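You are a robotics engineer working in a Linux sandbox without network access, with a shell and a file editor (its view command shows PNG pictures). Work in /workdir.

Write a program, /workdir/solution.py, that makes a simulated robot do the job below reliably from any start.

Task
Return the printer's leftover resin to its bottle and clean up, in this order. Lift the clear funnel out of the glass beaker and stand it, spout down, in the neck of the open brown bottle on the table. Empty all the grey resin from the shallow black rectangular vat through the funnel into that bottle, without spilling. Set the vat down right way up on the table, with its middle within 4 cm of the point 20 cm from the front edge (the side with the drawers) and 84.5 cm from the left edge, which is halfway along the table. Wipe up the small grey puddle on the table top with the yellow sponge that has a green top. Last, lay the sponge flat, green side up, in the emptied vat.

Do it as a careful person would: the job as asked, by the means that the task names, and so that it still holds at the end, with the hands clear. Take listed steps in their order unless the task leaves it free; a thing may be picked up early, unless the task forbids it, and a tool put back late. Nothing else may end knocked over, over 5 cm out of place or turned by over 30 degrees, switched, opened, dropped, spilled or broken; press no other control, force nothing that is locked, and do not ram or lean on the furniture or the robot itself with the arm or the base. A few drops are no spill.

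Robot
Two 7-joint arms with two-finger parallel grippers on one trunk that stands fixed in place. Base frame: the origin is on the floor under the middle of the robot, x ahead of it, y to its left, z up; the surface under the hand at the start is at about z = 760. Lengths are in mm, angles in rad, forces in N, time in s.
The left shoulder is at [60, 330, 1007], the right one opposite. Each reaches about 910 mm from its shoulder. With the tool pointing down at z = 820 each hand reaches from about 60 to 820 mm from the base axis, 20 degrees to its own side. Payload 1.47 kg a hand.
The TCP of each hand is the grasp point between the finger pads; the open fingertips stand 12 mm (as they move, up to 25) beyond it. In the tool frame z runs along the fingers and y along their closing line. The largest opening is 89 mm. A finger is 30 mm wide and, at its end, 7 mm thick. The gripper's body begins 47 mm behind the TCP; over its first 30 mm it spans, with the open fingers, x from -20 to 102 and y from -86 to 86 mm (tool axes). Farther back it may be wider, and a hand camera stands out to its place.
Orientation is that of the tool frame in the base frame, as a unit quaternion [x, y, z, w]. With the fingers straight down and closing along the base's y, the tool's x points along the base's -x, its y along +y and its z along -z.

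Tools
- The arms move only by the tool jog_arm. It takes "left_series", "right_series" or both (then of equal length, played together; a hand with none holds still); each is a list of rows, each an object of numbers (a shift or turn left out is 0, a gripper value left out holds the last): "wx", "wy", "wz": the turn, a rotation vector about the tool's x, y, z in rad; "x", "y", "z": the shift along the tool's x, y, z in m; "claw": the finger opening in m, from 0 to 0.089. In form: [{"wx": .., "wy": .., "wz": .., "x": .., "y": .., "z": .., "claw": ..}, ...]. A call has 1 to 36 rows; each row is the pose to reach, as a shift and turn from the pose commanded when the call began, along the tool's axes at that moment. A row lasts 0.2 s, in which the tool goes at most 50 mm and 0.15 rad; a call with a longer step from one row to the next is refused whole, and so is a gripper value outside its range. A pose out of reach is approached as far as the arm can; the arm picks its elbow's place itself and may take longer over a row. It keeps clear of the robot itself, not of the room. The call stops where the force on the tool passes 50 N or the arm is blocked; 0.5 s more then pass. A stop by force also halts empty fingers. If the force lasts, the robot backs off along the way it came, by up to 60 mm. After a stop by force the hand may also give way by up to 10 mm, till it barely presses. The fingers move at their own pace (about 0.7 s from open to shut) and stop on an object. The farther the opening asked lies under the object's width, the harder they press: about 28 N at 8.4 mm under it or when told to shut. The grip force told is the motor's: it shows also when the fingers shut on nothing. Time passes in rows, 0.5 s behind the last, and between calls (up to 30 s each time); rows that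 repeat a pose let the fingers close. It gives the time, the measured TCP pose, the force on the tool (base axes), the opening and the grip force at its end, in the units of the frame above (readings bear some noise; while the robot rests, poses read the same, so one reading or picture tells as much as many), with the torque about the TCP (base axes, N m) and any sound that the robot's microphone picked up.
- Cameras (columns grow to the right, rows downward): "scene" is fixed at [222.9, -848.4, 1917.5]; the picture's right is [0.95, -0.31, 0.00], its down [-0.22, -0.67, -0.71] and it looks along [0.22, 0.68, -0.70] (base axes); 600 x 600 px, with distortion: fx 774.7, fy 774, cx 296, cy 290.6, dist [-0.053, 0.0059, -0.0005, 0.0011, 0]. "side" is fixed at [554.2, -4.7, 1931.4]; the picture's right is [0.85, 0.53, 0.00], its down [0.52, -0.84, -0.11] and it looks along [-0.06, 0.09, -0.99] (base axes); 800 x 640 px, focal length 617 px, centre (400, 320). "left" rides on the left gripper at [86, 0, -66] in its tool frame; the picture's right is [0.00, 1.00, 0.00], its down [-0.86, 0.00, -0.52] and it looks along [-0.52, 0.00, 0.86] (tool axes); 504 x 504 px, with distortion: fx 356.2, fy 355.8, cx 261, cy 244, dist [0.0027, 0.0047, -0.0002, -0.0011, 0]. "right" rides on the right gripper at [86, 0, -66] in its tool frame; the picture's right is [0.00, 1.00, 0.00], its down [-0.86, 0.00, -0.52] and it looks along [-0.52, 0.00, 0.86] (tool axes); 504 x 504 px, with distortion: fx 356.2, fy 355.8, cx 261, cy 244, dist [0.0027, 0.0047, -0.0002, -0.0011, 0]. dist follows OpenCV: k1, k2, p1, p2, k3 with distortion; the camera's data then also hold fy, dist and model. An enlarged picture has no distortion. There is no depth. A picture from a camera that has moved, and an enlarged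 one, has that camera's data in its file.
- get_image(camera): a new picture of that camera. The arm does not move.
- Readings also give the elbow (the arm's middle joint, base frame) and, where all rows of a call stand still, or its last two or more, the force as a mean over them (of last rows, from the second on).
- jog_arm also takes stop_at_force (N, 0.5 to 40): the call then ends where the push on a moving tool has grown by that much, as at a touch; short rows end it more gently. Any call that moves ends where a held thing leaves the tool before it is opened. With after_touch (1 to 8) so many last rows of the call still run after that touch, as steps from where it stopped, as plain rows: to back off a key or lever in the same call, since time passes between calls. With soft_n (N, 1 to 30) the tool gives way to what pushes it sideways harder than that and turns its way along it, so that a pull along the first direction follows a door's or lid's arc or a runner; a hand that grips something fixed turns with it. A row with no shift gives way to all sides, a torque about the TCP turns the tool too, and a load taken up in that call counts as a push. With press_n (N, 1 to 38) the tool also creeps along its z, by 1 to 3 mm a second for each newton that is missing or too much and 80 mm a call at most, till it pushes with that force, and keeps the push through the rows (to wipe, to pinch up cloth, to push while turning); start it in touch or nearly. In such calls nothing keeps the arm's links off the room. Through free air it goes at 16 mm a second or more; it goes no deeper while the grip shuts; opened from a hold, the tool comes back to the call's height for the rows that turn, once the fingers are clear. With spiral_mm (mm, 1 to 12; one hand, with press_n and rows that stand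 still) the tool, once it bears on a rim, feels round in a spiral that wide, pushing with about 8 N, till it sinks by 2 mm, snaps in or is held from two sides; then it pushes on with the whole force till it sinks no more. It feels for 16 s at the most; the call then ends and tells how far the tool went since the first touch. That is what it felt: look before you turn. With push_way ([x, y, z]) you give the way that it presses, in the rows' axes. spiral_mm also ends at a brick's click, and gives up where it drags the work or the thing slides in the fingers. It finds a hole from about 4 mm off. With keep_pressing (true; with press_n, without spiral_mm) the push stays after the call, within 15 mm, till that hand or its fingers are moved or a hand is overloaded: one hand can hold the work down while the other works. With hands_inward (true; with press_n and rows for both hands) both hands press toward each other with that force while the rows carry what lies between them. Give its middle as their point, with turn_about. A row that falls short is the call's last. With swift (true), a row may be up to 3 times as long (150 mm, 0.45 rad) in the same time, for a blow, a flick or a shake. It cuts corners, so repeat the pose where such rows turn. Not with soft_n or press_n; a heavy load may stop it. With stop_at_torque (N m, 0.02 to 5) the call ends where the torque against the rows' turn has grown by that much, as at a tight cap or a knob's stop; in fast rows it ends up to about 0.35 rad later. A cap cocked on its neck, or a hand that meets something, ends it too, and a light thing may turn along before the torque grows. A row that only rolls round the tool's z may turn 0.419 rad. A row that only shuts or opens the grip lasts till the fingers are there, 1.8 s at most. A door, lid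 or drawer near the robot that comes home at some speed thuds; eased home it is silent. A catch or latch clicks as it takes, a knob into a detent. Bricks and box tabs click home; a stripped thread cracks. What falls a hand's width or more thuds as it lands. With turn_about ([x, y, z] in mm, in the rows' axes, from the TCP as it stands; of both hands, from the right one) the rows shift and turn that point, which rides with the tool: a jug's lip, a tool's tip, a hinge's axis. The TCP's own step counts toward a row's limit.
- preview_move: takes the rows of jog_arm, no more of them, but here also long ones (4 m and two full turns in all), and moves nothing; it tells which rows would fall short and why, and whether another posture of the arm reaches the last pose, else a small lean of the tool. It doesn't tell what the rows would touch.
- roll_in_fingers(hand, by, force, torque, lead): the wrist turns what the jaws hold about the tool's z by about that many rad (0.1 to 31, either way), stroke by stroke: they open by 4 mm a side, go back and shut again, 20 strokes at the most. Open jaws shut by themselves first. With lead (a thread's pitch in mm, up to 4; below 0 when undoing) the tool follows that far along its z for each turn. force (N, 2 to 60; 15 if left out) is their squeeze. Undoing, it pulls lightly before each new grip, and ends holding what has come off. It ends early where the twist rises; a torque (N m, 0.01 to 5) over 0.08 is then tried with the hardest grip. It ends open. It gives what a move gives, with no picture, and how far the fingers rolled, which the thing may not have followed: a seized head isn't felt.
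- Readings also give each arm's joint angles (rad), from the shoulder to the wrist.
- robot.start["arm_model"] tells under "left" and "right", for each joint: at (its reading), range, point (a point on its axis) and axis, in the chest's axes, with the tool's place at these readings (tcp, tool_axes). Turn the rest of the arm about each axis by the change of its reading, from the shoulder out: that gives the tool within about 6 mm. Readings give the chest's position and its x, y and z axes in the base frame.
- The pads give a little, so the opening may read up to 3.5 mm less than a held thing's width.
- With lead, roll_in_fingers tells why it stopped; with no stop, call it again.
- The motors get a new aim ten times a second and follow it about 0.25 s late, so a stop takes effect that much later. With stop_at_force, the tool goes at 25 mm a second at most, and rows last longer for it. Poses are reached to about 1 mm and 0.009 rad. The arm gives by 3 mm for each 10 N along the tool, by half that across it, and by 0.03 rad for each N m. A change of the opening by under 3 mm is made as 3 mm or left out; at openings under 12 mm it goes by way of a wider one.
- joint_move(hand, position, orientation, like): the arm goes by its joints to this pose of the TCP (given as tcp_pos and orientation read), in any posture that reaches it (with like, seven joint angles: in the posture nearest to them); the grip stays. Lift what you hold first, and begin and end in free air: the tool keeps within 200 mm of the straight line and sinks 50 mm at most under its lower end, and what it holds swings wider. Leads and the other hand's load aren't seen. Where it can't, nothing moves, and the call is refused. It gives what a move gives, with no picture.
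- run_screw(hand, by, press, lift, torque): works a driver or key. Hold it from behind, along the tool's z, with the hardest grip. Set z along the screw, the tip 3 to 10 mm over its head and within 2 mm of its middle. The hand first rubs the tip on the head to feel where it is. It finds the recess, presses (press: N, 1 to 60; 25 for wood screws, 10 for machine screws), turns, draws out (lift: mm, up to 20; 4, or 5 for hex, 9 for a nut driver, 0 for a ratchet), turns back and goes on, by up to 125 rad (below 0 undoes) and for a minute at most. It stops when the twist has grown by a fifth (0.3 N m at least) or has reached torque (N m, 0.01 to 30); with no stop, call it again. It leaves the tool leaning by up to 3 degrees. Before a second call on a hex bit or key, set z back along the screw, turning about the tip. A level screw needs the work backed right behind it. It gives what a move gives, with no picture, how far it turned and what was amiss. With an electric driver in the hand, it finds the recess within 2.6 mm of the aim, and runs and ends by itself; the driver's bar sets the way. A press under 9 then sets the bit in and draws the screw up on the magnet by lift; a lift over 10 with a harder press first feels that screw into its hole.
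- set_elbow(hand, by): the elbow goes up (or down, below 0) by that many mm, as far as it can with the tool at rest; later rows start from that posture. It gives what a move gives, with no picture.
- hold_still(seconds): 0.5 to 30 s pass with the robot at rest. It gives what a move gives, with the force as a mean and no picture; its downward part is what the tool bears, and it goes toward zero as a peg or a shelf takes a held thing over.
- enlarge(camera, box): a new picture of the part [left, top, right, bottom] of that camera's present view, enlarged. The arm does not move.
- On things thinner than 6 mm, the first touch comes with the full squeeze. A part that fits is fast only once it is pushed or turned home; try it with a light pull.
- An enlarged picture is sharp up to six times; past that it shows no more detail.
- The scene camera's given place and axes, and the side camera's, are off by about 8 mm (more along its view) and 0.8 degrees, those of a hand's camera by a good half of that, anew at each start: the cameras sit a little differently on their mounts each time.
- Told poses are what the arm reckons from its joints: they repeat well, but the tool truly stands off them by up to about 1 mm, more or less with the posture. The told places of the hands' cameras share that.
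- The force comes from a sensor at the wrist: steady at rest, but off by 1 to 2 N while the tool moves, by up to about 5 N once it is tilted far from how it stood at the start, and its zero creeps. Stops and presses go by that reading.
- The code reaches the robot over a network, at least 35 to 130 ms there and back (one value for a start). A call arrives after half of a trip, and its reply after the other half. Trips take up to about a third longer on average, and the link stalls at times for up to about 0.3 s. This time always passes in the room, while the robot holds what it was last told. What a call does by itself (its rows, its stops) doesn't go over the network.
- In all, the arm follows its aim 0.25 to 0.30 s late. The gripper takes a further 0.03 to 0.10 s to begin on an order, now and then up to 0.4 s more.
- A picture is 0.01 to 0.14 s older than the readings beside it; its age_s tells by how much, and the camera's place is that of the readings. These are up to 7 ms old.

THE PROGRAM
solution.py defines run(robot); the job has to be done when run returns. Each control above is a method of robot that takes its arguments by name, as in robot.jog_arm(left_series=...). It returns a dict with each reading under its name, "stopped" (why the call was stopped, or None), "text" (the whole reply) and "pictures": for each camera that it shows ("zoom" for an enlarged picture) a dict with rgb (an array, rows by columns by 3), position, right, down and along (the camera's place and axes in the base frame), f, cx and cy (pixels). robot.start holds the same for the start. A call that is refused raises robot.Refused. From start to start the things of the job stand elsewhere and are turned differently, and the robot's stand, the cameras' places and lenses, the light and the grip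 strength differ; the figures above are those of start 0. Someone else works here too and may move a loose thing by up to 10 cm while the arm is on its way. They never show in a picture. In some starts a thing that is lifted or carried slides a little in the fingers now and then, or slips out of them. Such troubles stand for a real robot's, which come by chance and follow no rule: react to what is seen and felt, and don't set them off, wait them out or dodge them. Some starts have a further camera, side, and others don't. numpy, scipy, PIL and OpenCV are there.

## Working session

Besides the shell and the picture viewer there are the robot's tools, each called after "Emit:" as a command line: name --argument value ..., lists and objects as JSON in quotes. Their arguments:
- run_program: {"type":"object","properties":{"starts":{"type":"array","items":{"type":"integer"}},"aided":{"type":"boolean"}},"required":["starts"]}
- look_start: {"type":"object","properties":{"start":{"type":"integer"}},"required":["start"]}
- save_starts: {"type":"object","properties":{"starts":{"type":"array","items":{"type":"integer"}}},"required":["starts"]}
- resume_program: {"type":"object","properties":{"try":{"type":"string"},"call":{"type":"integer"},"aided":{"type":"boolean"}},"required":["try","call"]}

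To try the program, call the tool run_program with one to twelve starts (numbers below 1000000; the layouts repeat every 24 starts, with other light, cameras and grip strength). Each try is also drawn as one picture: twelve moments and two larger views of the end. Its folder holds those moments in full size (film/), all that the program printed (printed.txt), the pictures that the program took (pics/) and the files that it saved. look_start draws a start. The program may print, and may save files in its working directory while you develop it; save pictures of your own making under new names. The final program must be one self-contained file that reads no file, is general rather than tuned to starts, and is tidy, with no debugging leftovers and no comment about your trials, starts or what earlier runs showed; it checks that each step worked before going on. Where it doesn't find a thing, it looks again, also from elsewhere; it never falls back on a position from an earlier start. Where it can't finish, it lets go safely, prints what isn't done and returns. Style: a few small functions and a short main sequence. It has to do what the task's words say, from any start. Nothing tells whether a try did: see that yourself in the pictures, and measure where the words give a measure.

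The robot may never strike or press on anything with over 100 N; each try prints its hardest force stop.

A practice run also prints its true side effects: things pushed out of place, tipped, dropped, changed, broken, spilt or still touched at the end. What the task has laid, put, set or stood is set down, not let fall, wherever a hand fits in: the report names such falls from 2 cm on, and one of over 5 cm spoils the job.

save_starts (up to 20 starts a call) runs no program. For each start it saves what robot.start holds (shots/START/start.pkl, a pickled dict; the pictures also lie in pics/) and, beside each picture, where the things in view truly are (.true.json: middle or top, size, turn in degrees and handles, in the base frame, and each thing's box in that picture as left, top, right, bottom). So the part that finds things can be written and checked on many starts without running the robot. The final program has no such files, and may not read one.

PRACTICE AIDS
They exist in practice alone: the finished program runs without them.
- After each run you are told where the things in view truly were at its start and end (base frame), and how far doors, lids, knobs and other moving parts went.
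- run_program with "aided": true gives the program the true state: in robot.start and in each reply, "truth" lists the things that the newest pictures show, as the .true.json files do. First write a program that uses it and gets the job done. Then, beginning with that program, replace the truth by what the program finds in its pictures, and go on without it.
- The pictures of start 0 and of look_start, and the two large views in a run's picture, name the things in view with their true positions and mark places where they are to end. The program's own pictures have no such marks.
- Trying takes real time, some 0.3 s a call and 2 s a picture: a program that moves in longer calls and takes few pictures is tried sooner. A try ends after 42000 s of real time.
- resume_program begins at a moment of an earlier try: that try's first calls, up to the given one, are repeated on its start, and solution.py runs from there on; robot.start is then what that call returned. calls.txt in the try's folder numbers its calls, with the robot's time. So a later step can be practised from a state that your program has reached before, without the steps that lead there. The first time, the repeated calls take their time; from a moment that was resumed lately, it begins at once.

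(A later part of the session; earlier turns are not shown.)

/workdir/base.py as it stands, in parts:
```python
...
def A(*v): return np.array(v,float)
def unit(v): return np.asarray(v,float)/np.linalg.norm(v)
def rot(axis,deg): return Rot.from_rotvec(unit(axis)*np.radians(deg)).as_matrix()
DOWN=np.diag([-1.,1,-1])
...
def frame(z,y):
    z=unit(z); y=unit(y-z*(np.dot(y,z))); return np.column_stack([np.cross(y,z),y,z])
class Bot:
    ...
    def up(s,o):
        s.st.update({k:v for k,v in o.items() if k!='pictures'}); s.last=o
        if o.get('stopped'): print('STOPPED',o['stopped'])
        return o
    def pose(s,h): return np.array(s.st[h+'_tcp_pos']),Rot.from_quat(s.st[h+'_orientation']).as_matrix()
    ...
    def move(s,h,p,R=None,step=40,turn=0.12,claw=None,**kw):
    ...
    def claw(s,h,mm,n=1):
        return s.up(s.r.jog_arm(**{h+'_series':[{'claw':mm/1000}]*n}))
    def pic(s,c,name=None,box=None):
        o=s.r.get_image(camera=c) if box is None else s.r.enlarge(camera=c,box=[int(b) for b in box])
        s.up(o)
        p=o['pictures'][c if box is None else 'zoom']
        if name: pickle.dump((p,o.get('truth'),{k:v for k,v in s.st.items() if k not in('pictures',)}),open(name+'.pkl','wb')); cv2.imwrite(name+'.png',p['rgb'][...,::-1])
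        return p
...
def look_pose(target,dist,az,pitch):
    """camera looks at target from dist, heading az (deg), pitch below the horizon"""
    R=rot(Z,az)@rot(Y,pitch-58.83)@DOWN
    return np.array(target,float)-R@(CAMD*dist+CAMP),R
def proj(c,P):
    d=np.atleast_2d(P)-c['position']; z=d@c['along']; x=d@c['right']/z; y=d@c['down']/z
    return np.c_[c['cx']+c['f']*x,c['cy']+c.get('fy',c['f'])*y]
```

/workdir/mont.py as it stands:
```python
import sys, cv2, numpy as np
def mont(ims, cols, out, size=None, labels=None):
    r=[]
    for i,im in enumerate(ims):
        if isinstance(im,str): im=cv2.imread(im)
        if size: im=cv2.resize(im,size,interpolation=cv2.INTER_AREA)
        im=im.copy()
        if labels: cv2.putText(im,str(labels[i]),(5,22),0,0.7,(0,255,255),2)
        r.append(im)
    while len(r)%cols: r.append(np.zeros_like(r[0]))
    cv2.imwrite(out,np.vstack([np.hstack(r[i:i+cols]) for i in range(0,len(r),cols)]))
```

Emit:
run_program --starts '[0]' --aided true

```text
start 0: the program crashed; ended at 3 s after 3 calls; force stops 0; side effects: sponge was laid on the spill, not wiped over it; picture: runs/003_start0/film.png
truly, at the start (base frame, mm): funnel middle [540.0, 245.0, 831.0], turned -90.0 degrees; resin vat middle [605.0, -210.0, 773.0], turned 143.0 degrees; grey resin bottle middle [723.0, 97.0, 844.0], turned 178.0 degrees; table top top [682.0, -137.0, 760.0], turned -90.0 degrees; sponge middle [381.0, 175.0, 776.0]; vat top [605.0, -210.0, 764.0], turned 143.0 degrees
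truly, at the end (base frame, mm): funnel middle [540.0, 245.0, 831.0], turned -90.0 degrees; resin vat middle [605.0, -210.0, 773.0], turned 143.0 degrees; grey resin bottle middle [723.0, 97.0, 844.0], turned 178.0 degrees; table top top [682.0, -137.0, 760.0], turned -90.0 degrees; sponge middle [381.0, 175.0, 776.0]; vat top [605.0, -210.0, 764.0], turned 143.0 degrees; spray trigger middle [721.0, -366.0, 924.0], turned to -0.0 degrees (shut 0.0, open 26.0); wash tub lid middle [615.0, -412.0, 852.0], turned -90.0 degrees; plastic scraper middle [662.0, -5.0, 765.0], turned -117.0 degrees; alcohol spray bottle middle [745.0, -380.0, 865.0], turned -30.0 degrees; alcohol wash tub middle [615.0, -412.0, 802.0], turned -90.0 degrees; resin bottle cap middle [729.0, 11.0, 771.0], turned -90.0 degrees; middle table drawer middle [500.0, -137.0, 658.0], slid to 0.0 (shut 0.0, open 330.0); lamp swing arm middle [784.0, -383.0, 1242.0], turned to 80.0 degrees (shut 0.0, open 80.0); grey printed rook middle [730.0, -450.0, 781.0], turned -90.0 degrees; plate thumb screw middle [791.0, 89.0, 768.0], turned -90.0 degrees
truly, parts that move: spray trigger turns from 0 (shut) to 26 (open) degrees: -0 at the start, -0 to -0 on the way, -0 at the end; middle table drawer slides from 0 (shut) to 330 (open) mm: 0 at the start, 0 to 0 on the way, 0 at the end; lamp swing arm turns from 0 (shut) to 80 (open) degrees: 80 at the start, 80 to 80 on the way, 80 at the end
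[{'name': 'funnel', 'centre': [540.0, 245.0, 831.0], 'size': [97.0, 88.0, 86.0], 'yaw': -90.0, 'tilt': 0, 'foot_top_z': [788.0, 874.0]}, {'name': 'resin vat', 'centre': [605.0, -210.0, 773.0], 'size': [181.0, 110.0, 27.0], 'yaw': 143.0, 'tilt': 0, 'foot_top_z': [760.0, 787.0]}, {'name': 'grey resin bottle', 'centre': [723.0, 97.0, 844.0], 'size': [75.0, 75.0, 168.0], 'yaw': 178.0, 'tilt': 0, 'foot_top_z': [760.0, 928.0]}, {'name': 'table top', 'top': [682.0, -137.0, 760.0], 'size': [1667.0, 775.0], 'yaw': -90.0}, {'name': 'sponge', 'centre': [381.0, 175.0, 776.0], 'corners': [[431.0, 195.0, 763.0], [381.0, 229.0, 777.0], [331.0, 155.0, 789.0], [381.0, 121.0, 777.0]], 'top_z': 792.0}, {'name': 'vat', 'top': [605.0, -210.0, 764.0], 'size': [150.0, 94.0], 'yaw': 143.0}]
STOPPED stopped in row 12 (right hand): the arm was blocked; the commanded pose is now the measured one
short right [ 644.41500663 -210.          939.01626459] [ 579.7 -184.7 1003.3] time: 3.0
left_tcp_pos: [290.3, 135.6, 1307.0]
left_orientation: [0.0, 1.0, -0.001, 0.001]
left_ft_force: [-0.2, -0.1, 0.0]
left_ft_torque: [0.01, -0.02, 0.0]
left_width: 88.7
left_grasp_force: 0.0
left_joint angles: [0.846, -0.253, -0.101, 1.253, -0.03, 2.138, -2.409]
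left_elbow: [49.1, 351.1, 1304.1]
right_tcp_pos: [579.7, -184.7, 1003.3]
right_orientation: [0.0, 0.976, 0.001, -0.217]
right_ft_f
Traceback (most recent call last):
  File "solution.py", line 69, in run
    shot('right','vat_top',v,260,0,90,125)
    ~~~~^^^^^^^^^^^^^^^^^^^^^^^^^^^^^^^^^^
  File "solution.py", line 68, in shot
    print(name,z['rgb'].shape,z['f'],b.last['time'])
                                     ~~~~~~^^^^^^^^
KeyError: 'time'
```

View /workdir/runs/003_start0/film.png

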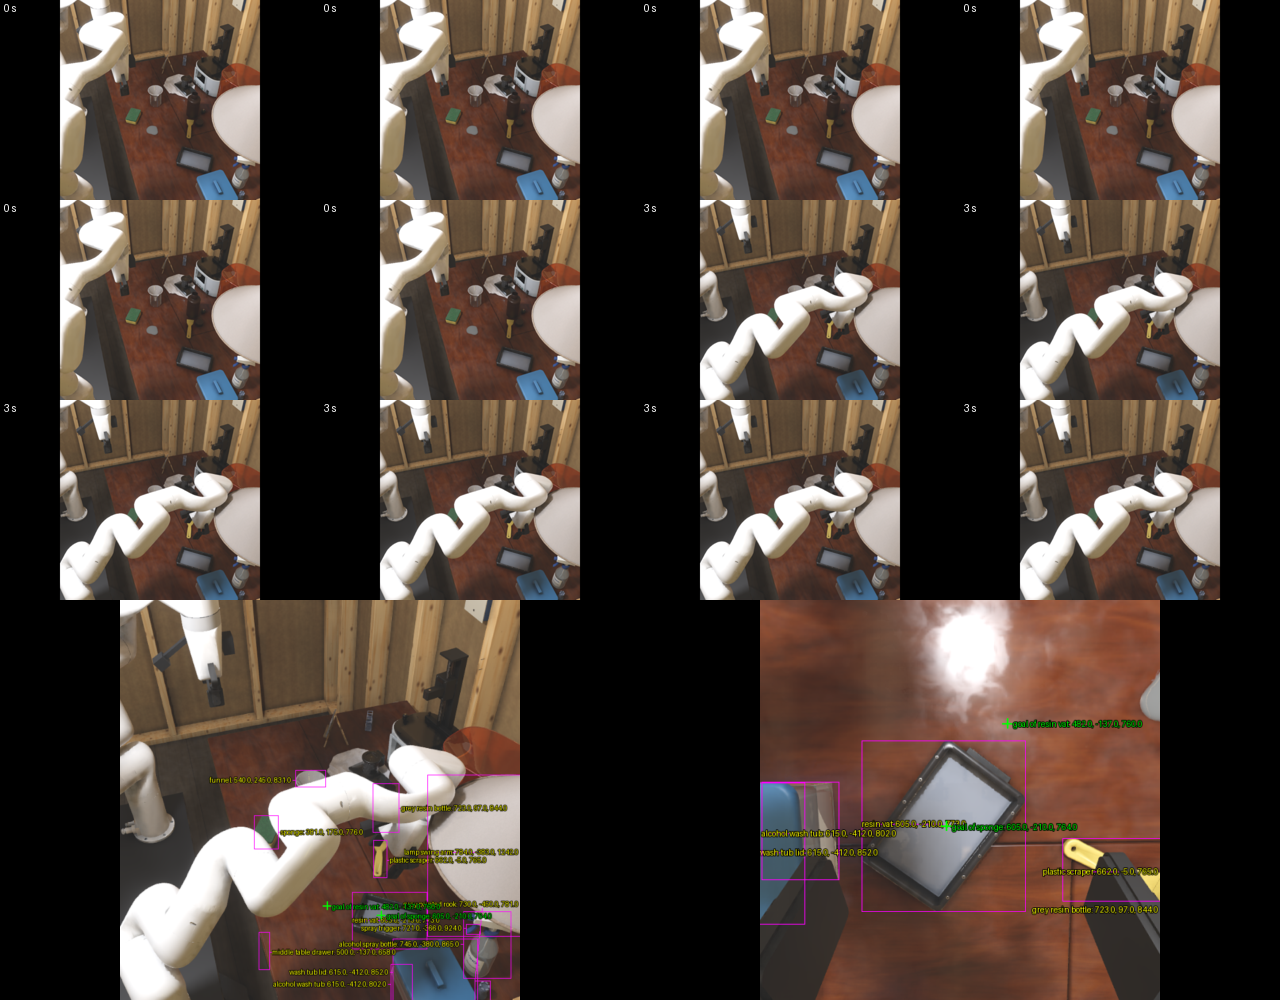

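```bash
cd /workdir; ls -R runs/003_start0; cat runs/003_start0/calls.txt | cut -c1-300
```

```text
runs/003_start0:
calls.txt
film
film.png
pics
printed.txt
solution.py
vat_top.pkl
vat_top.png
vat_topz.pkl
vat_topz.png

runs/003_start0/film:
00_0s.png
01_0s.png
02_0s.png
03_0s.png
04_0s.png
05_0s.png
06_3s.png
07_3s.png
08_3s.png
09_3s.png
10_3s.png
11_3s.png

runs/003_start0/pics:
000_left.json
000_left.png
000_right.json
000_right.png
000_scene.json
000_scene.png
000_side.json
000_side.png
002_right.json
002_right.png
003_zoom.json
003_zoom.png
1 3.0 s jog_arm
2 3.1 s get_image
3 3.3 s enlarge
```

```bash
cd /workdir; cat > tools.py <<'E'
import pickle, json, glob, numpy as np, cv2
from base import *
from mont import mont
def start(s): return pickle.load(open(f'shots/{s}/start.pkl','rb'))
def truth(s):
    T={}
    for f in glob.glob(f'shots/{s}/pics/*.true.json'):
        for t in json.load(open(f))['things']: T[t['name']]=t
    return T
def projd(c,P):
    d=np.atleast_2d(P)-c['position']; z=d@c['along']; x=d@c['right']/z; y=d@c['down']/z
    if 'dist' in c:
        k1,k2,p1,p2,k3=c['dist']; r=x*x+y*y; g=1+k1*r+k2*r*r+k3*r**3
        x,y=x*g+2*p1*x*y+p2*(r+2*x*x),y*g+p1*(r+2*y*y)+2*p2*x*y
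    return np.c_[c['cx']+c['f']*x,c['cy']+c.get('fy',c['f'])*y]
def ray(c,u,v):
    K=np.array([[c['f'],0,c['cx']],[0,c.get('fy',c['f']),c['cy']],[0,0,1]])
    x,y=cv2.undistortPoints(np.array([[[u,v]]],float),K,np.array(c.get('dist',np.zeros(5)),float))[0,0]
    return c['along']+x*c['right']+y*c['down']
def onz(c,u,v,z):
    d=ray(c,u,v); return c['position']+d*(z-c['position'][2])/d[2]
E
python3 -c "
from tools import *
from scipy.optimize import least_squares
obs={0:[(455,350),(490,280),(570,256),(480,420),(540,470),(598,490)],1:[(0,62),(60,100),(130,108),(200,92),(235,58)],10:[(90,52),(130,74),(200,82),(270,72),(311,47)],5:[(458,330),(490,285),(560,266),(480,390),(540,440)]}
def res(q):
    o=[]
    a=np.linspace(0,6.283,720)
    for s,L in obs.items():
        c=start(s)['pictures']['scene']; t=np.array(truth(s)['table top']['top'])
        P=np.c_[t[0]+q[0]+q[3]*np.cos(a),t[1]+q[1]+q[3]*np.sin(a),q[2]+0*a]
        U=projd(c,P)
        for u in L: o.append(np.min(np.linalg.norm(U-u,axis=1)))
    return o
r=least_squares(res,[50,-250,1200,160],diff_step=1e-2,loss='soft_l1'); print(r.x,np.round(r.fun))
"
python3 -c "
from mont import *
mont([f'shots/{s}/pics/000_scene.png' for s in [1,10,12,15,23,24]],3,'v/a.png',None,[1,10,12,15,23,24])"
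```

```text
[  83.32504097 -242.39470782 1203.62513634  194.62091459] [16. 16.  8.  4.  2.  1.  3.  6.  2.  4.  4.  7.  8.  5.  7.  1. 32. 22.
  1. 12. 19.]
```

View /workdir/v/a.png

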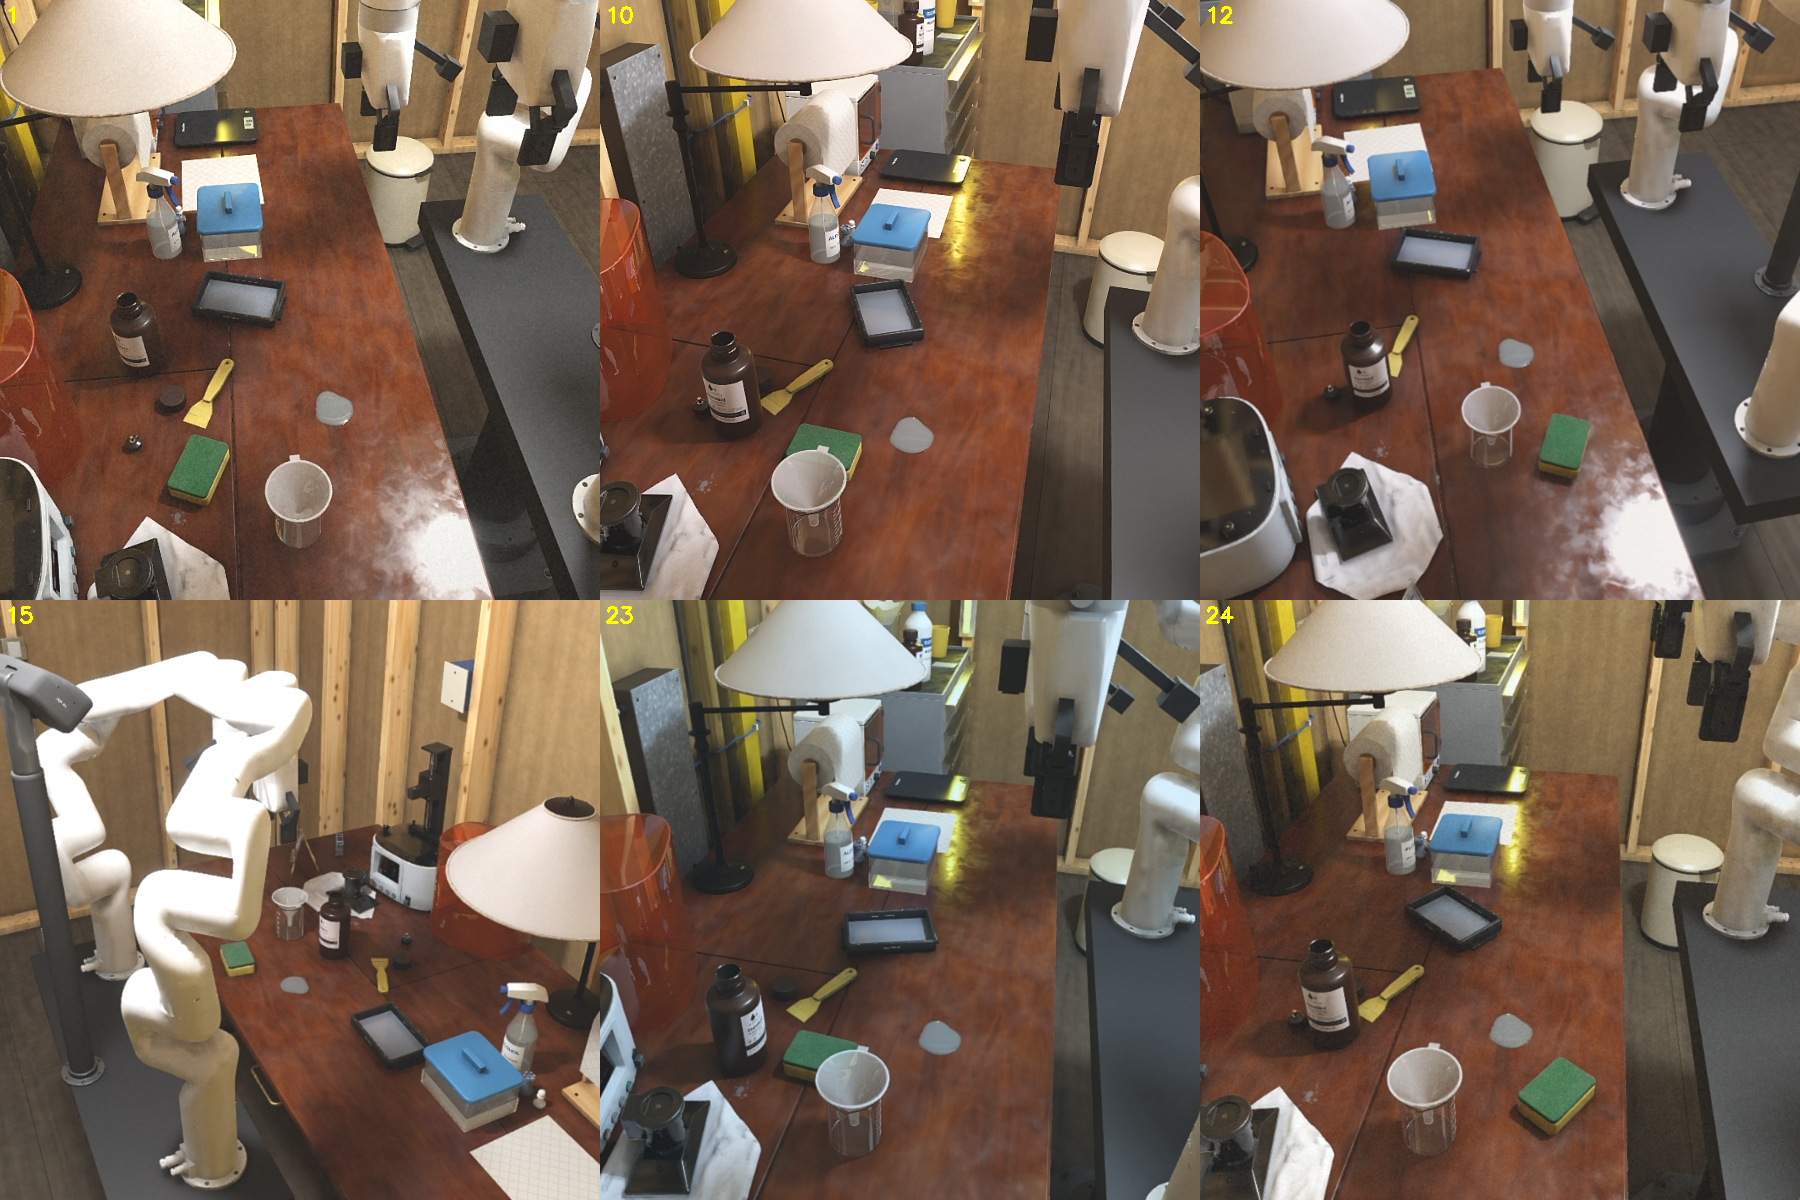

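View /workdir/runs/003_start0/vat_topz.png

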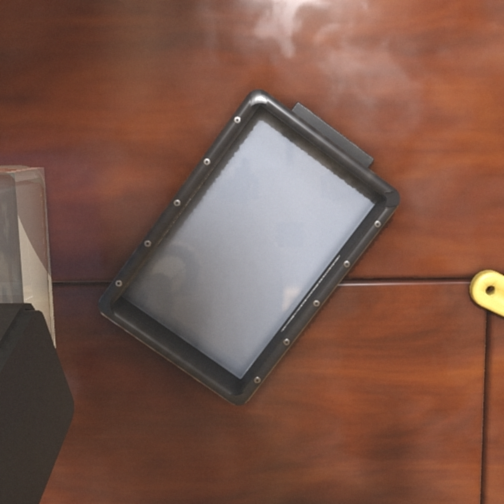

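```bash
cd /workdir; cat > p1.py <<'E'
def run(robot):
    b=Bot(robot)
    f=A(540,245,874); bo=A(723,97,928); v=A(605,-210,780)
    def shot(h,name,t,dist,az,pitch,r):
        b.move(h,*look_pose(t,dist,az,pitch))
        print(name,b.st[h+'_joint angles'],b.st[h+'_elbow'],b.st[h+'_ft_force'])
        c=b.pic(h,name)
        u=proj(c,t)[0]; k=r*c['f']/dist
        z=b.pic(h,name+'z',[u[0]-k,u[1]-k,u[0]+k,u[1]+k])
        print(name,z['rgb'].shape,z['f'],b.last['text'])
    shot('right','vat_obl',v,260,0,55,110)
    shot('right','vat_obl2',v,260,-37,25,90)
    shot('right','vat_obl3',v,260,53,30,110)
    b.move('right',A(350,-300,1150),DOWN)
    shot('left','fun_top',f,230,0,80,70)
    shot('left','fun_side',f-A(0,0,40),260,0,15,80)
    b.move('left',A(400,200,1100),DOWN)
    shot('left','bot_side',bo-A(0,0,60),330,-20,25,110)
    shot('left','bot_top',bo,220,-20,60,50)
    print(b.last['text'])
E
cat base.py p1.py > solution.py
```

```text
(no output)
```

Emit:
run_program --starts '[0]' --aided true

```text
start 0: the program ran to its end; ended at 27 s after 23 calls; force stops 0; side effects: sponge was laid on the spill, not wiped over it; picture: runs/004_start0/film.png
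truly, at the start (base frame, mm): funnel middle [540.0, 245.0, 831.0], turned -90.0 degrees; resin vat middle [605.0, -210.0, 773.0], turned 143.0 degrees; grey resin bottle middle [723.0, 97.0, 844.0], turned 178.0 degrees; table top top [682.0, -137.0, 760.0], turned -90.0 degrees; sponge middle [381.0, 175.0, 776.0]; vat top [605.0, -210.0, 764.0], turned 143.0 degrees
truly, at the end (base frame, mm): funnel middle [540.0, 245.0, 831.0], turned -90.0 degrees; resin bottle top [723.0, 97.0, 764.0], turned 178.0 degrees; resin vat middle [605.0, -210.0, 773.0], turned 143.0 degrees; grey resin bottle middle [723.0, 97.0, 844.0], turned 178.0 degrees; table top top [682.0, -137.0, 760.0], turned -90.0 degrees; sponge middle [381.0, 175.0, 776.0]; vat top [605.0, -210.0, 764.0], turned 143.0 degrees; resin bottle cap middle [729.0, 11.0, 771.0], turned -90.0 degrees; plate thumb screw middle [791.0, 89.0, 768.0], turned -90.0 degrees; plastic scraper middle [662.0, -5.0, 765.0], turned -117.0 degrees; lab beaker middle [540.0, 252.0, 807.0], turned -90.0 degrees; right vat clamp middle [954.0, 214.0, 917.0], turned to 0.0 degrees (shut 0.0, open 90.0); printer hood middle [988.0, 45.0, 891.0], turned -67.0 degrees; printer power switch middle [875.0, 221.0, 783.0], slid to -0.0 (shut 0.0, open 9.0); build plate middle [769.0, 326.0, 804.0], turned -75.0 degrees; printer print button middle [862.0, 265.0, 782.0], slid to -0.0 (shut 0.0, open 2.0)
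truly, parts that move: spray trigger turns from 0 (shut) to 26 (open) degrees: -0 at the start, -0 to -0 on the way, -0 at the end; middle table drawer slides from 0 (shut) to 330 (open) mm: 0 at the start, 0 to 0 on the way, 0 at the end; lamp swing arm turns from 0 (shut) to 80 (open) degrees: 80 at the start, 80 to 80 on the way, 80 at the end; left table drawer slides from 0 (shut) to 330 (open) mm: 0 at the start, 0 to 0 on the way, 0 at the end; printer home button slides from 0 (shut) to 2 (open) mm: -0 at the start, -0 to -0 on the way, -0 at the end; printer print button slides from 0 (shut) to 2 (open) mm: -0 at the start, -0 to -0 on the way, -0 at the end; printer power switch slides from 0 (shut) to 9 (open) mm: -0 at the start, -0 to -0 on the way, -0 at the end; right vat clamp turns from 0 (shut) to 90 (open) degrees: 0 at the start, 0 to 0 on the way, 0 at the end
vat_obl [0.48, 0.093, -0.241, 2.051, 0.009, 0.934, -2.904] [135.0, -305.0, 1293.9] [0.2, 0.3, 0.4]
vat_obl (504, 504, 3) 596.2 1.67 times; it has an f, cx and cy of its own
vat_obl2 [0.703, 0.089, -0.103, 2.29, -0.862, 0.757, -1.25] [123.1, -284.0, 1293.9] [0.2, 0.0, 0.1]
vat_obl2 (504, 504, 3) 726.0 2.04 times; it has an f, cx and cy of its own
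short right [ 533.98304602 -304.24268103  893.64252932] [ 530.5 -287.6  893.6] time: 9.7
left_tcp_pos: [290.2, 135.6, 1307.0]
left_orientation: [0.0, 1.0, -0.001, 0.001]
left_ft_force: [0.1, 0.0, 0.1]
left_ft_torque: [0.0, 0.02, 0.0]
left_width: 88.7
left_grasp_force: 0.2
left_joint angles: [0.846, -0.253, -0.099, 1.253, -0.03, 2.138, -2.409]
left_elbow: [49.0, 350.0, 1303.9]
right_tcp_pos: [530.5, -287.6, 893.6]
right_orientation: [-0.364, 0.897, 0.092, 0.232]
right_ft_forc
vat_obl3 [1.618, -1.672, -1.346, 2.377, -1.525, 1.299, -3.056] [125.0, -619.9, 989.1] [0.1, 0.1, -0.1]
vat_obl3 (504, 504, 3) 596.0 1.67 times; it has an f, cx and cy of its own
fun_top [0.318, 0.436, -0.239, 1.326, 0.133, 1.758, -3.056] [226.2, 289.1, 1251.0] [0.3, 0.1, -0.1]
fun_top (504, 504, 3) 826.3 2.32 times; it has an f, cx and cy of its own
fun_side [-0.03, -0.742, 0.248, 3.14, -0.59, -0.03, -2.327] [-100.2, 312.1, 1257.0] [-0.1, -0.4, 0.4]
fun_side (504, 504, 3) 818.8 2.30 times; it has an f, cx and cy of its own
bot_side [0.632, -0.222, -0.304, 2.412, -0.143, 0.356, -3.049] [57.0, 352.1, 1303.8] [-0.1, 0.0, 0.7]
bot_side (504, 504, 3) 753.4 2.12 times; it has an f, cx and cy of its own
short left [ 699.15766726  105.67789943 1050.77933636] [ 682.7  110.9 1046.7] time: 26.8
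left_tcp_pos: [682.7, 110.9, 1046.7]
left_orientation: [0.173, 0.985, -0.002, 0.024]
left_ft_force: [0.1, 0.0, 0.0]
left_ft_torque: [0.0, 0.02, 0.0]
left_width: 88.7
left_grasp_force: 0.2
left_joint angles: [3.07, -1.068, -1.623, 0.684, -1.22, 1.878, -2.829]
left_elbow: [320.8, 295.9, 1146.0]
left hand out of reach, approached as far as the arm can: row 6 (row 6: joint 1 at its end (1 i
bot_top [3.07, -1.068, -1.623, 0.684, -1.22, 1.878, -2.829] [320.8, 295.9, 1146.0] [0.1, 0.0, 0.0]
bot_top (504, 504, 3) 1106.6 3.11 times; it has an f, cx and cy of its own
3.11 times; it has an f, cx and cy of its own
```

```bash
cd /workdir; python3 -c "
from mont import *
mont([f'runs/004_start0/{n}z.png' for n in 'vat_obl vat_obl2 vat_obl3 fun_top fun_side bot_side'.split()],3,'v/a.png',(660,660))"; grep -n "out of reach" -r runs/004_start0/printed.txt
```

```text
34:left hand out of reach, approached as far as the arm can: row 6 (row 6: joint 1 at its end (1 i
```

View /workdir/v/a.png

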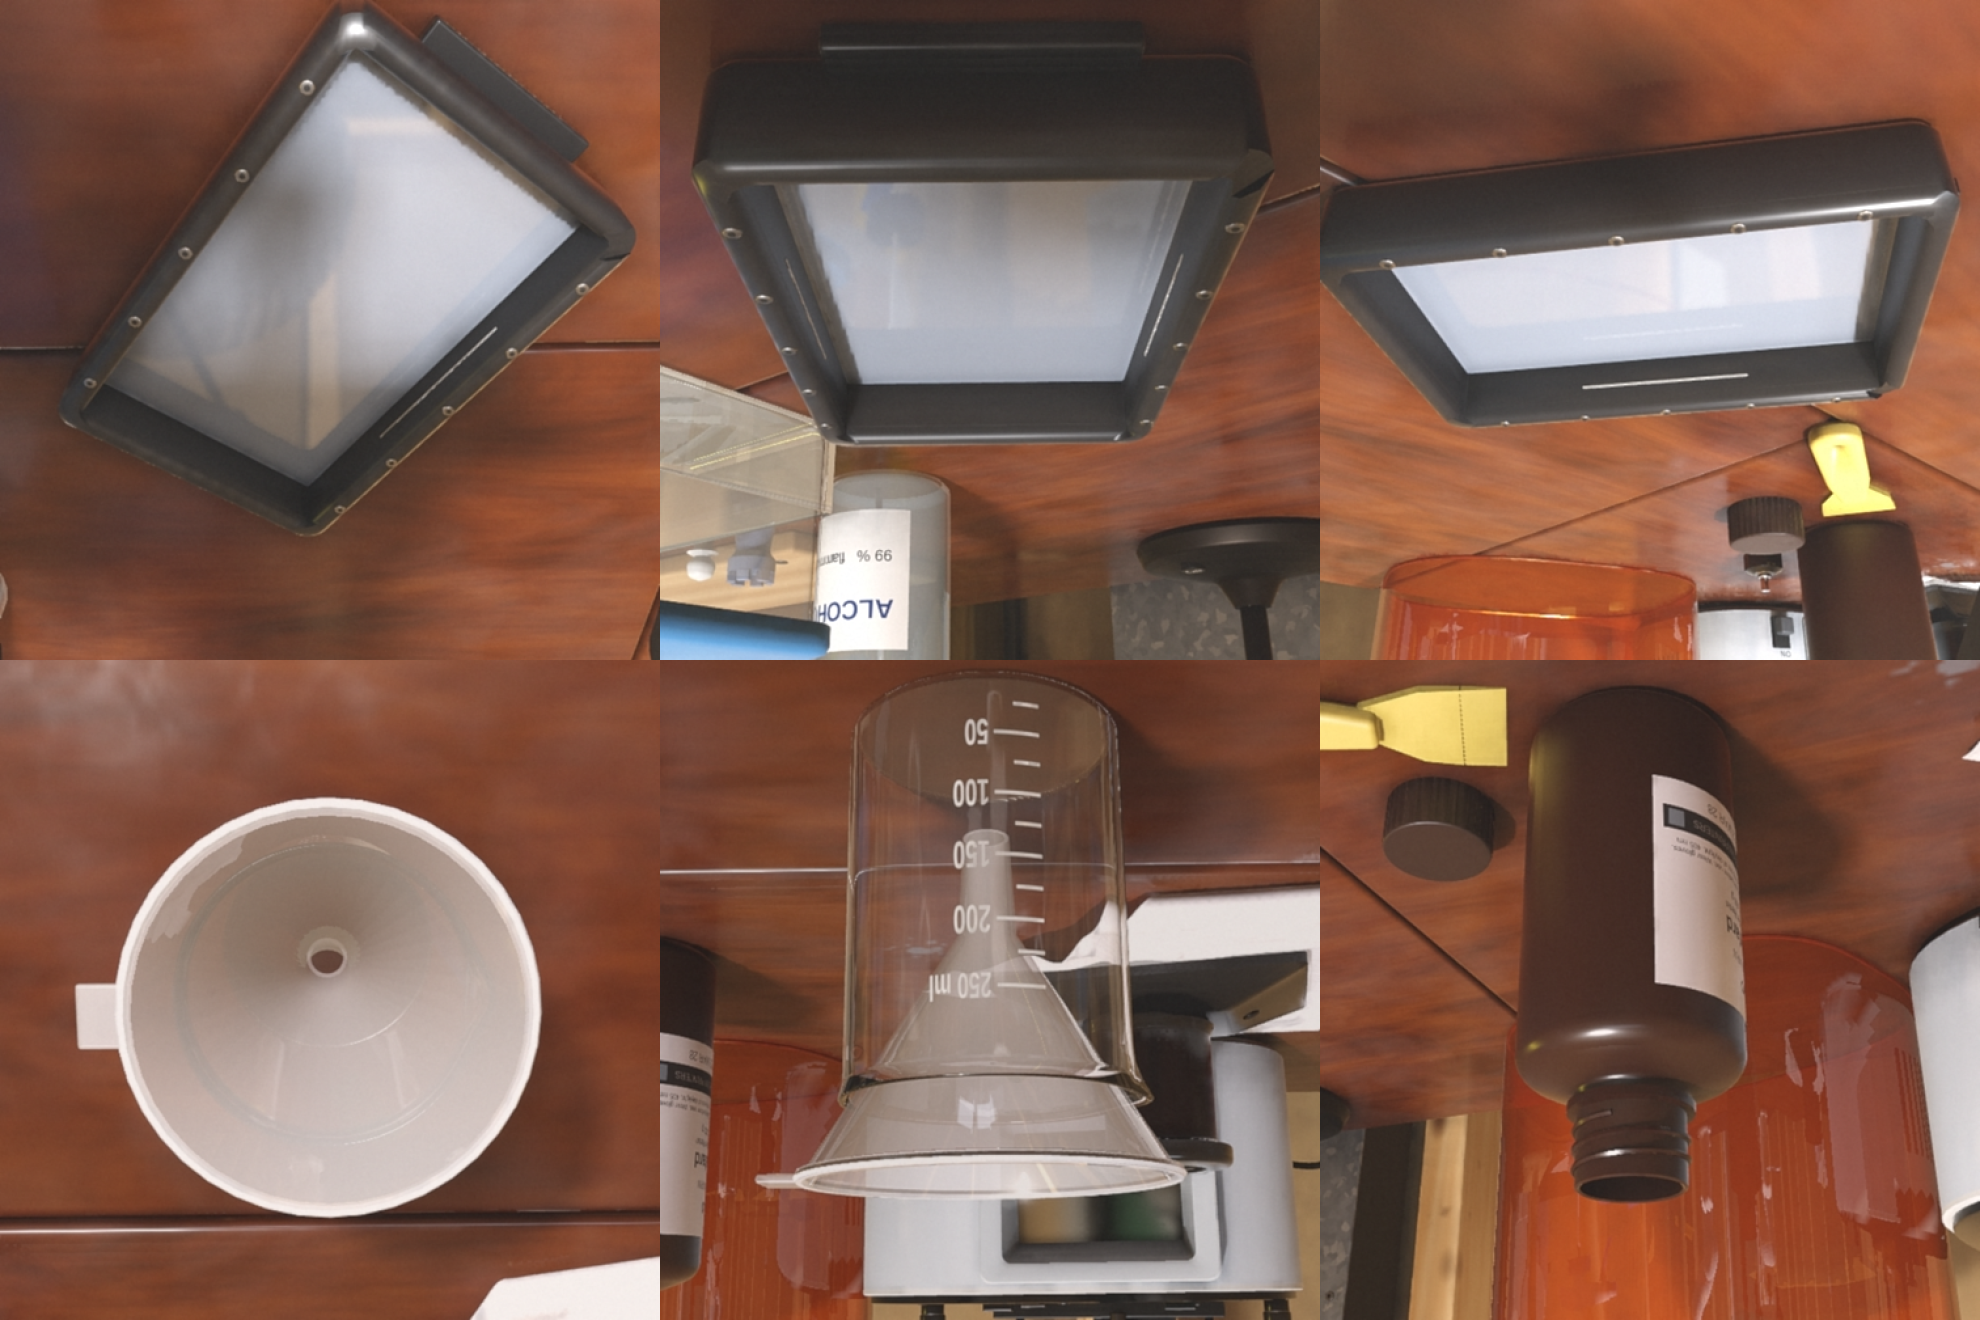

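View /workdir/runs/004_start0/bot_topz.png

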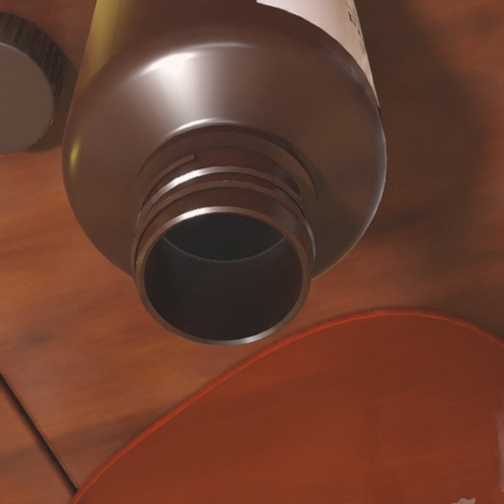

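```bash
cd /workdir; cat > m1.py <<'E'
from tools import *
def L(n): return pickle.load(open(f'runs/004_start0/{n}.pkl','rb'))[0]
def onplane(c,u,v,p,n):
    d=ray(c,u,v); return c['position']+d*((p-c['position'])@n)/(d@n)
k=504/660
c=L('fun_sidez')
print('funnel side')
for n,(u,v) in dict(rimL=(794,1180),rimR=(1187,1174),tab=(757,1180),wallL=(810,1160),wallR=(1172,1155),bkL=(841,1098),bkR=(1151,1090),neckL=(960,935),neckR=(1011,935),tipL=(964,840),tipR=(1007,840),midL=(858,1085),midR=(1118,1080)).items():
    print(n,np.round(onplane(c,(u-660)*k,(v-660)*k,A(540,0,0),X),1))
c=L('fun_topz')
for n,(u,v) in dict(l=(116,1010),r=(541,1010),t=(328,798),b=(328,1217),tab0=(77,984),tab1=(77,1049),inl=(131,1010)).items():
    print(n,np.round(onz(c,u*k,(v-660)*k,874),1))
c=L('bot_topz')
for n,(u,v) in dict(l=(136,276),r=(312,276),li=(143,276),ri=(305,276),t=(224,208),b=(224,346)).items():
    print(n,np.round(onz(c,u,v,928),1))
c=L('vat_obl3z')
R=rot(Z,143); v0=A(605,-210,760)
for n,(u,v) in dict(s1=(1388,264),s2=(1500,252),s3=(1617,241),s4=(1738,229),s5=(1866,216),f1=(1587,418),f3=(1755,405)).items():
    print(n,np.round(R.T@(onz(c,(u-1320)*k,v*k,786.5)-v0),1))
for n,(u,v) in dict(l0=(1467,374),l1=(1855,343),max0=(1584,387),max1=(1747,375)).items():
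    print(n,np.round(R.T@(onplane(c,(u-1320)*k,v*k,v0+R@A(0,-47,0),R@Y)-v0),1))
E
python3 m1.py
python3 -c "
import cv2
a=cv2.imread('runs/004_start0/vat_obl2z.png')[20:200,380:504]; b=cv2.imread('runs/004_start0/vat_oblz.png')[120:300,380:504]; c=cv2.imread('runs/004_start0/vat_obl3z.png')[170:350,380:504]
import numpy as np
im=np.hstack([a,b,c]); im=(255*(im/255.)**0.5).astype('uint8'); cv2.imwrite('v/a.png',cv2.resize(im,None,fx=3,fy=3,interpolation=cv2.INTER_CUBIC))"
```

```text
funnel side
rimL [540.  198.9 879.6]
rimR [540.  290.5 878.1]
tab [540.  190.3 879.6]
wallL [540.  202.4 875. ]
wallR [540.  287.2 873.7]
bkL [540.  209.1 860.3]
bkR [540.  282.8 858.3]
neckL [540.  237.  819.6]
neckR [540.  249.6 819.6]
tipL [540.  237.7 794.3]
tipR [540.  248.6 794.3]
midL [540.  213.  857.2]
midR [540.  275.  855.9]
l [544.3 199.2 874. ]
r [544.1 289.8 874. ]
t [499.7 244.3 874. ]
b [590.8 244.4 874. ]
tab0 [538.7 191.1 874. ]
tab1 [552.9 190.5 874. ]
inl [544.3 202.4 874. ]
l [720.3  72.6 928. ]
r [732.7 106.5 928. ]
li [720.8  74.  928. ]
ri [732.2 105.2 928. ]
t [710.8  95.5 928. ]
b [744.1  82.9 928. ]
s1 [-63.3  55.2  26.5]
s2 [-31.9  55.8  26.5]
s3 [-0.7 55.7 26.5]
s4 [30.2 55.9 26.5]
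s5 [61.5 56.2 26.5]
f1 [-30.9 -48.4  26.5]
f3 [ 31.9 -46.5  26.5]
l0 [-80.1 -47.    4.6]
l1 [ 70.3 -47.    3.5]
max0 [-32.2 -47.   14. ]
max1 [ 29.8 -47.   13.7]
```

View /workdir/v/a.png

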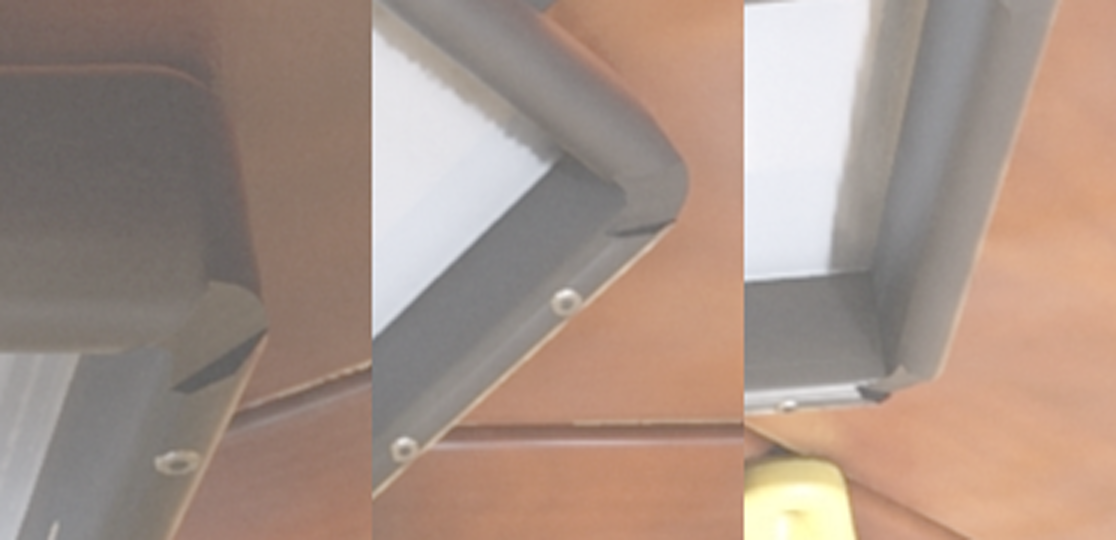

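```bash
cd /workdir; cat >> base.py <<'E'
class Kin:
    def __init__(s,st,h):
        m=st['arm_model'][h]; s.at=np.array(m['at']); s.lim=np.array(m['range'])
        c=np.array(st['chest position'])
        s.pt=np.array(m['point'])+c; s.ax=np.array([unit(a) for a in m['axis']])
        s.p=np.array(m['tcp'])+c; s.R=Rot.from_matrix(np.array(m['tool_axes']).T).as_matrix()
    def fk(s,q):
        T=Rot.from_rotvec(s.ax*(np.array(q)-s.at)[:,None]).as_matrix()
        R=np.eye(3); t=np.zeros(3); pts=np.empty((7,3)); axs=np.empty((7,3))
        for i in range(7):
            pts[i]=R@s.pt[i]+t; axs[i]=R@s.ax[i]
            R=R@T[i]; t=pts[i]-R@s.pt[i]
        return R@s.p+t,R@s.R,pts,axs
    def ik(s,p,R,q,it=40,pull=0.0):
        q=np.array(q,float)
        for k in range(it):
            p1,R1,pts,axs=s.fk(q)
            e=np.r_[(p-p1)/300,Rot.from_matrix(R@R1.T).as_rotvec()]
            n=np.linalg.norm(e)
            if n<1e-3 and (pull==0 or k>5): break
            J=np.vstack([np.cross(axs,p1-pts).T/300,axs.T])
            Ji=J.T@np.linalg.inv(J@J.T+(1e-3+0.05*n*n)*np.eye(6))
            dq=Ji@e
            if pull and k<it-8:
                g=np.zeros(7); g[2]=-q[2]*pull
                dq+=g-Ji@(J@g)
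            q=np.clip(q+dq*min(1,0.5/np.abs(dq).max()),s.lim[:,0],s.lim[:,1])
        return q,n
def quat(R): return [float(a) for a in Rot.from_matrix(R).as_quat()]
def solve(k,p,R):
    best=None
    sh=k.pt[0]; hd=np.arctan2(p[1]-sh[1],p[0]-sh[0])*k.ax[0][2]
    for q7 in (-1.8,0,1.8):
      for q5,q6 in((0,1.2),(1.2,0.8),(-1.2,0.8)):
        q,n=k.ik(p,R,[hd,0.2,0,1.6,q5,q6,q7],pull=0.5)
        c=n*1000+abs(q[2])+abs(q[4])*.5+max(0,abs(q[6])-2.7)*10
        if best is None or c<best[0]: best=(c,q,n)
    return best[1:]
def jmove(b,h,p,R):
    k=Kin(b.r.start if 'arm_model' in b.r.start else pickle.load(open('/workdir/shots/0/start.pkl','rb')),h); q,n=solve(k,p,R)
    o=b.up(b.r.joint_move(hand=h,position=[float(a) for a in p],orientation=quat(R),like=[float(a) for a in q]))
    print('jmove',np.round(q,2),round(n,4),b.st[h+'_joint angles'],b.st['time'])
def show(b,h,tag=''):
    print(tag,'t',b.st['time'],'p',b.st[h+'_tcp_pos'],'w',b.st[h+'_width'],'g',b.st[h+'_grasp_force'],'F',b.st[h+'_ft_force'],'T',b.st[h+'_ft_torque'],'q',np.round(b.st[h+'_joint angles'],2))
E
cat > p2.py <<'E'
def run(robot):
    b=Bot(robot)
    b.move('right',A(400,-200,820),DOWN)
    for w in (89,60,30,14,0):
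        b.claw('right',w)
        b.move('right',A(400,-200,790),DOWN)
        b.move('right',A(400,-200,760),DOWN,step=2,stop_at_force=3)
        show(b,'right',f'w{w}')
        b.move('right',A(400,-200,820),DOWN)
        b.pic('right',f'fing{w}')
    print(b.last['text'])
    b.move('right',A(350,-300,1100),DOWN)
    f=A(540,249.5,874); bo=A(723,97,928)
    d=unit(A(723-60,97-330,0))
    a=np.radians(29); t=d*np.sin(a)-Z*np.cos(a); n=d*np.cos(a)+Z*np.sin(a)
    R=frame(t,n)
    print(R)
    rim=f-d*42
    g=rim+t*(16-24)
    jmove(b,'left',g-t*80,R)
    b.claw('left',30)
    b.pic('left','pre')
    b.move('left',g,R,step=10)
    show(b,'left','at')
    b.claw('left',0)
    show(b,'left','grip')
    b.pic('left','grip')
    b.move('left',g+Z*100,R,step=10)
    show(b,'left','lift'); b.pic('left','lift'); print(b.truth('funnel'))
    b.move('left',g+Z*160,R,step=20)
    off=g-f
    b.move('left',bo+Z*106+off,R,step=20)
    show(b,'left','over'); b.pic('left','over'); print(b.truth('funnel'))
    b.move('left',bo+Z*60+off,R,step=10)
    b.move('left',bo+Z*35+off,R,step=1,stop_at_force=2)
    show(b,'left','in'); b.pic('left','in'); print(b.truth('funnel'))
    b.claw('left',25)
    p,_=b.pose('left')
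    b.move('left',p-t*60,R,step=10)
    b.pic('left','out'); print(b.truth('funnel'))
    b.move('left',A(350,400,1100),R)
    b.pic('scene','sc'); print(b.truth('funnel'))
E
cat base.py p2.py > solution.py
```

```text
(no output)
```

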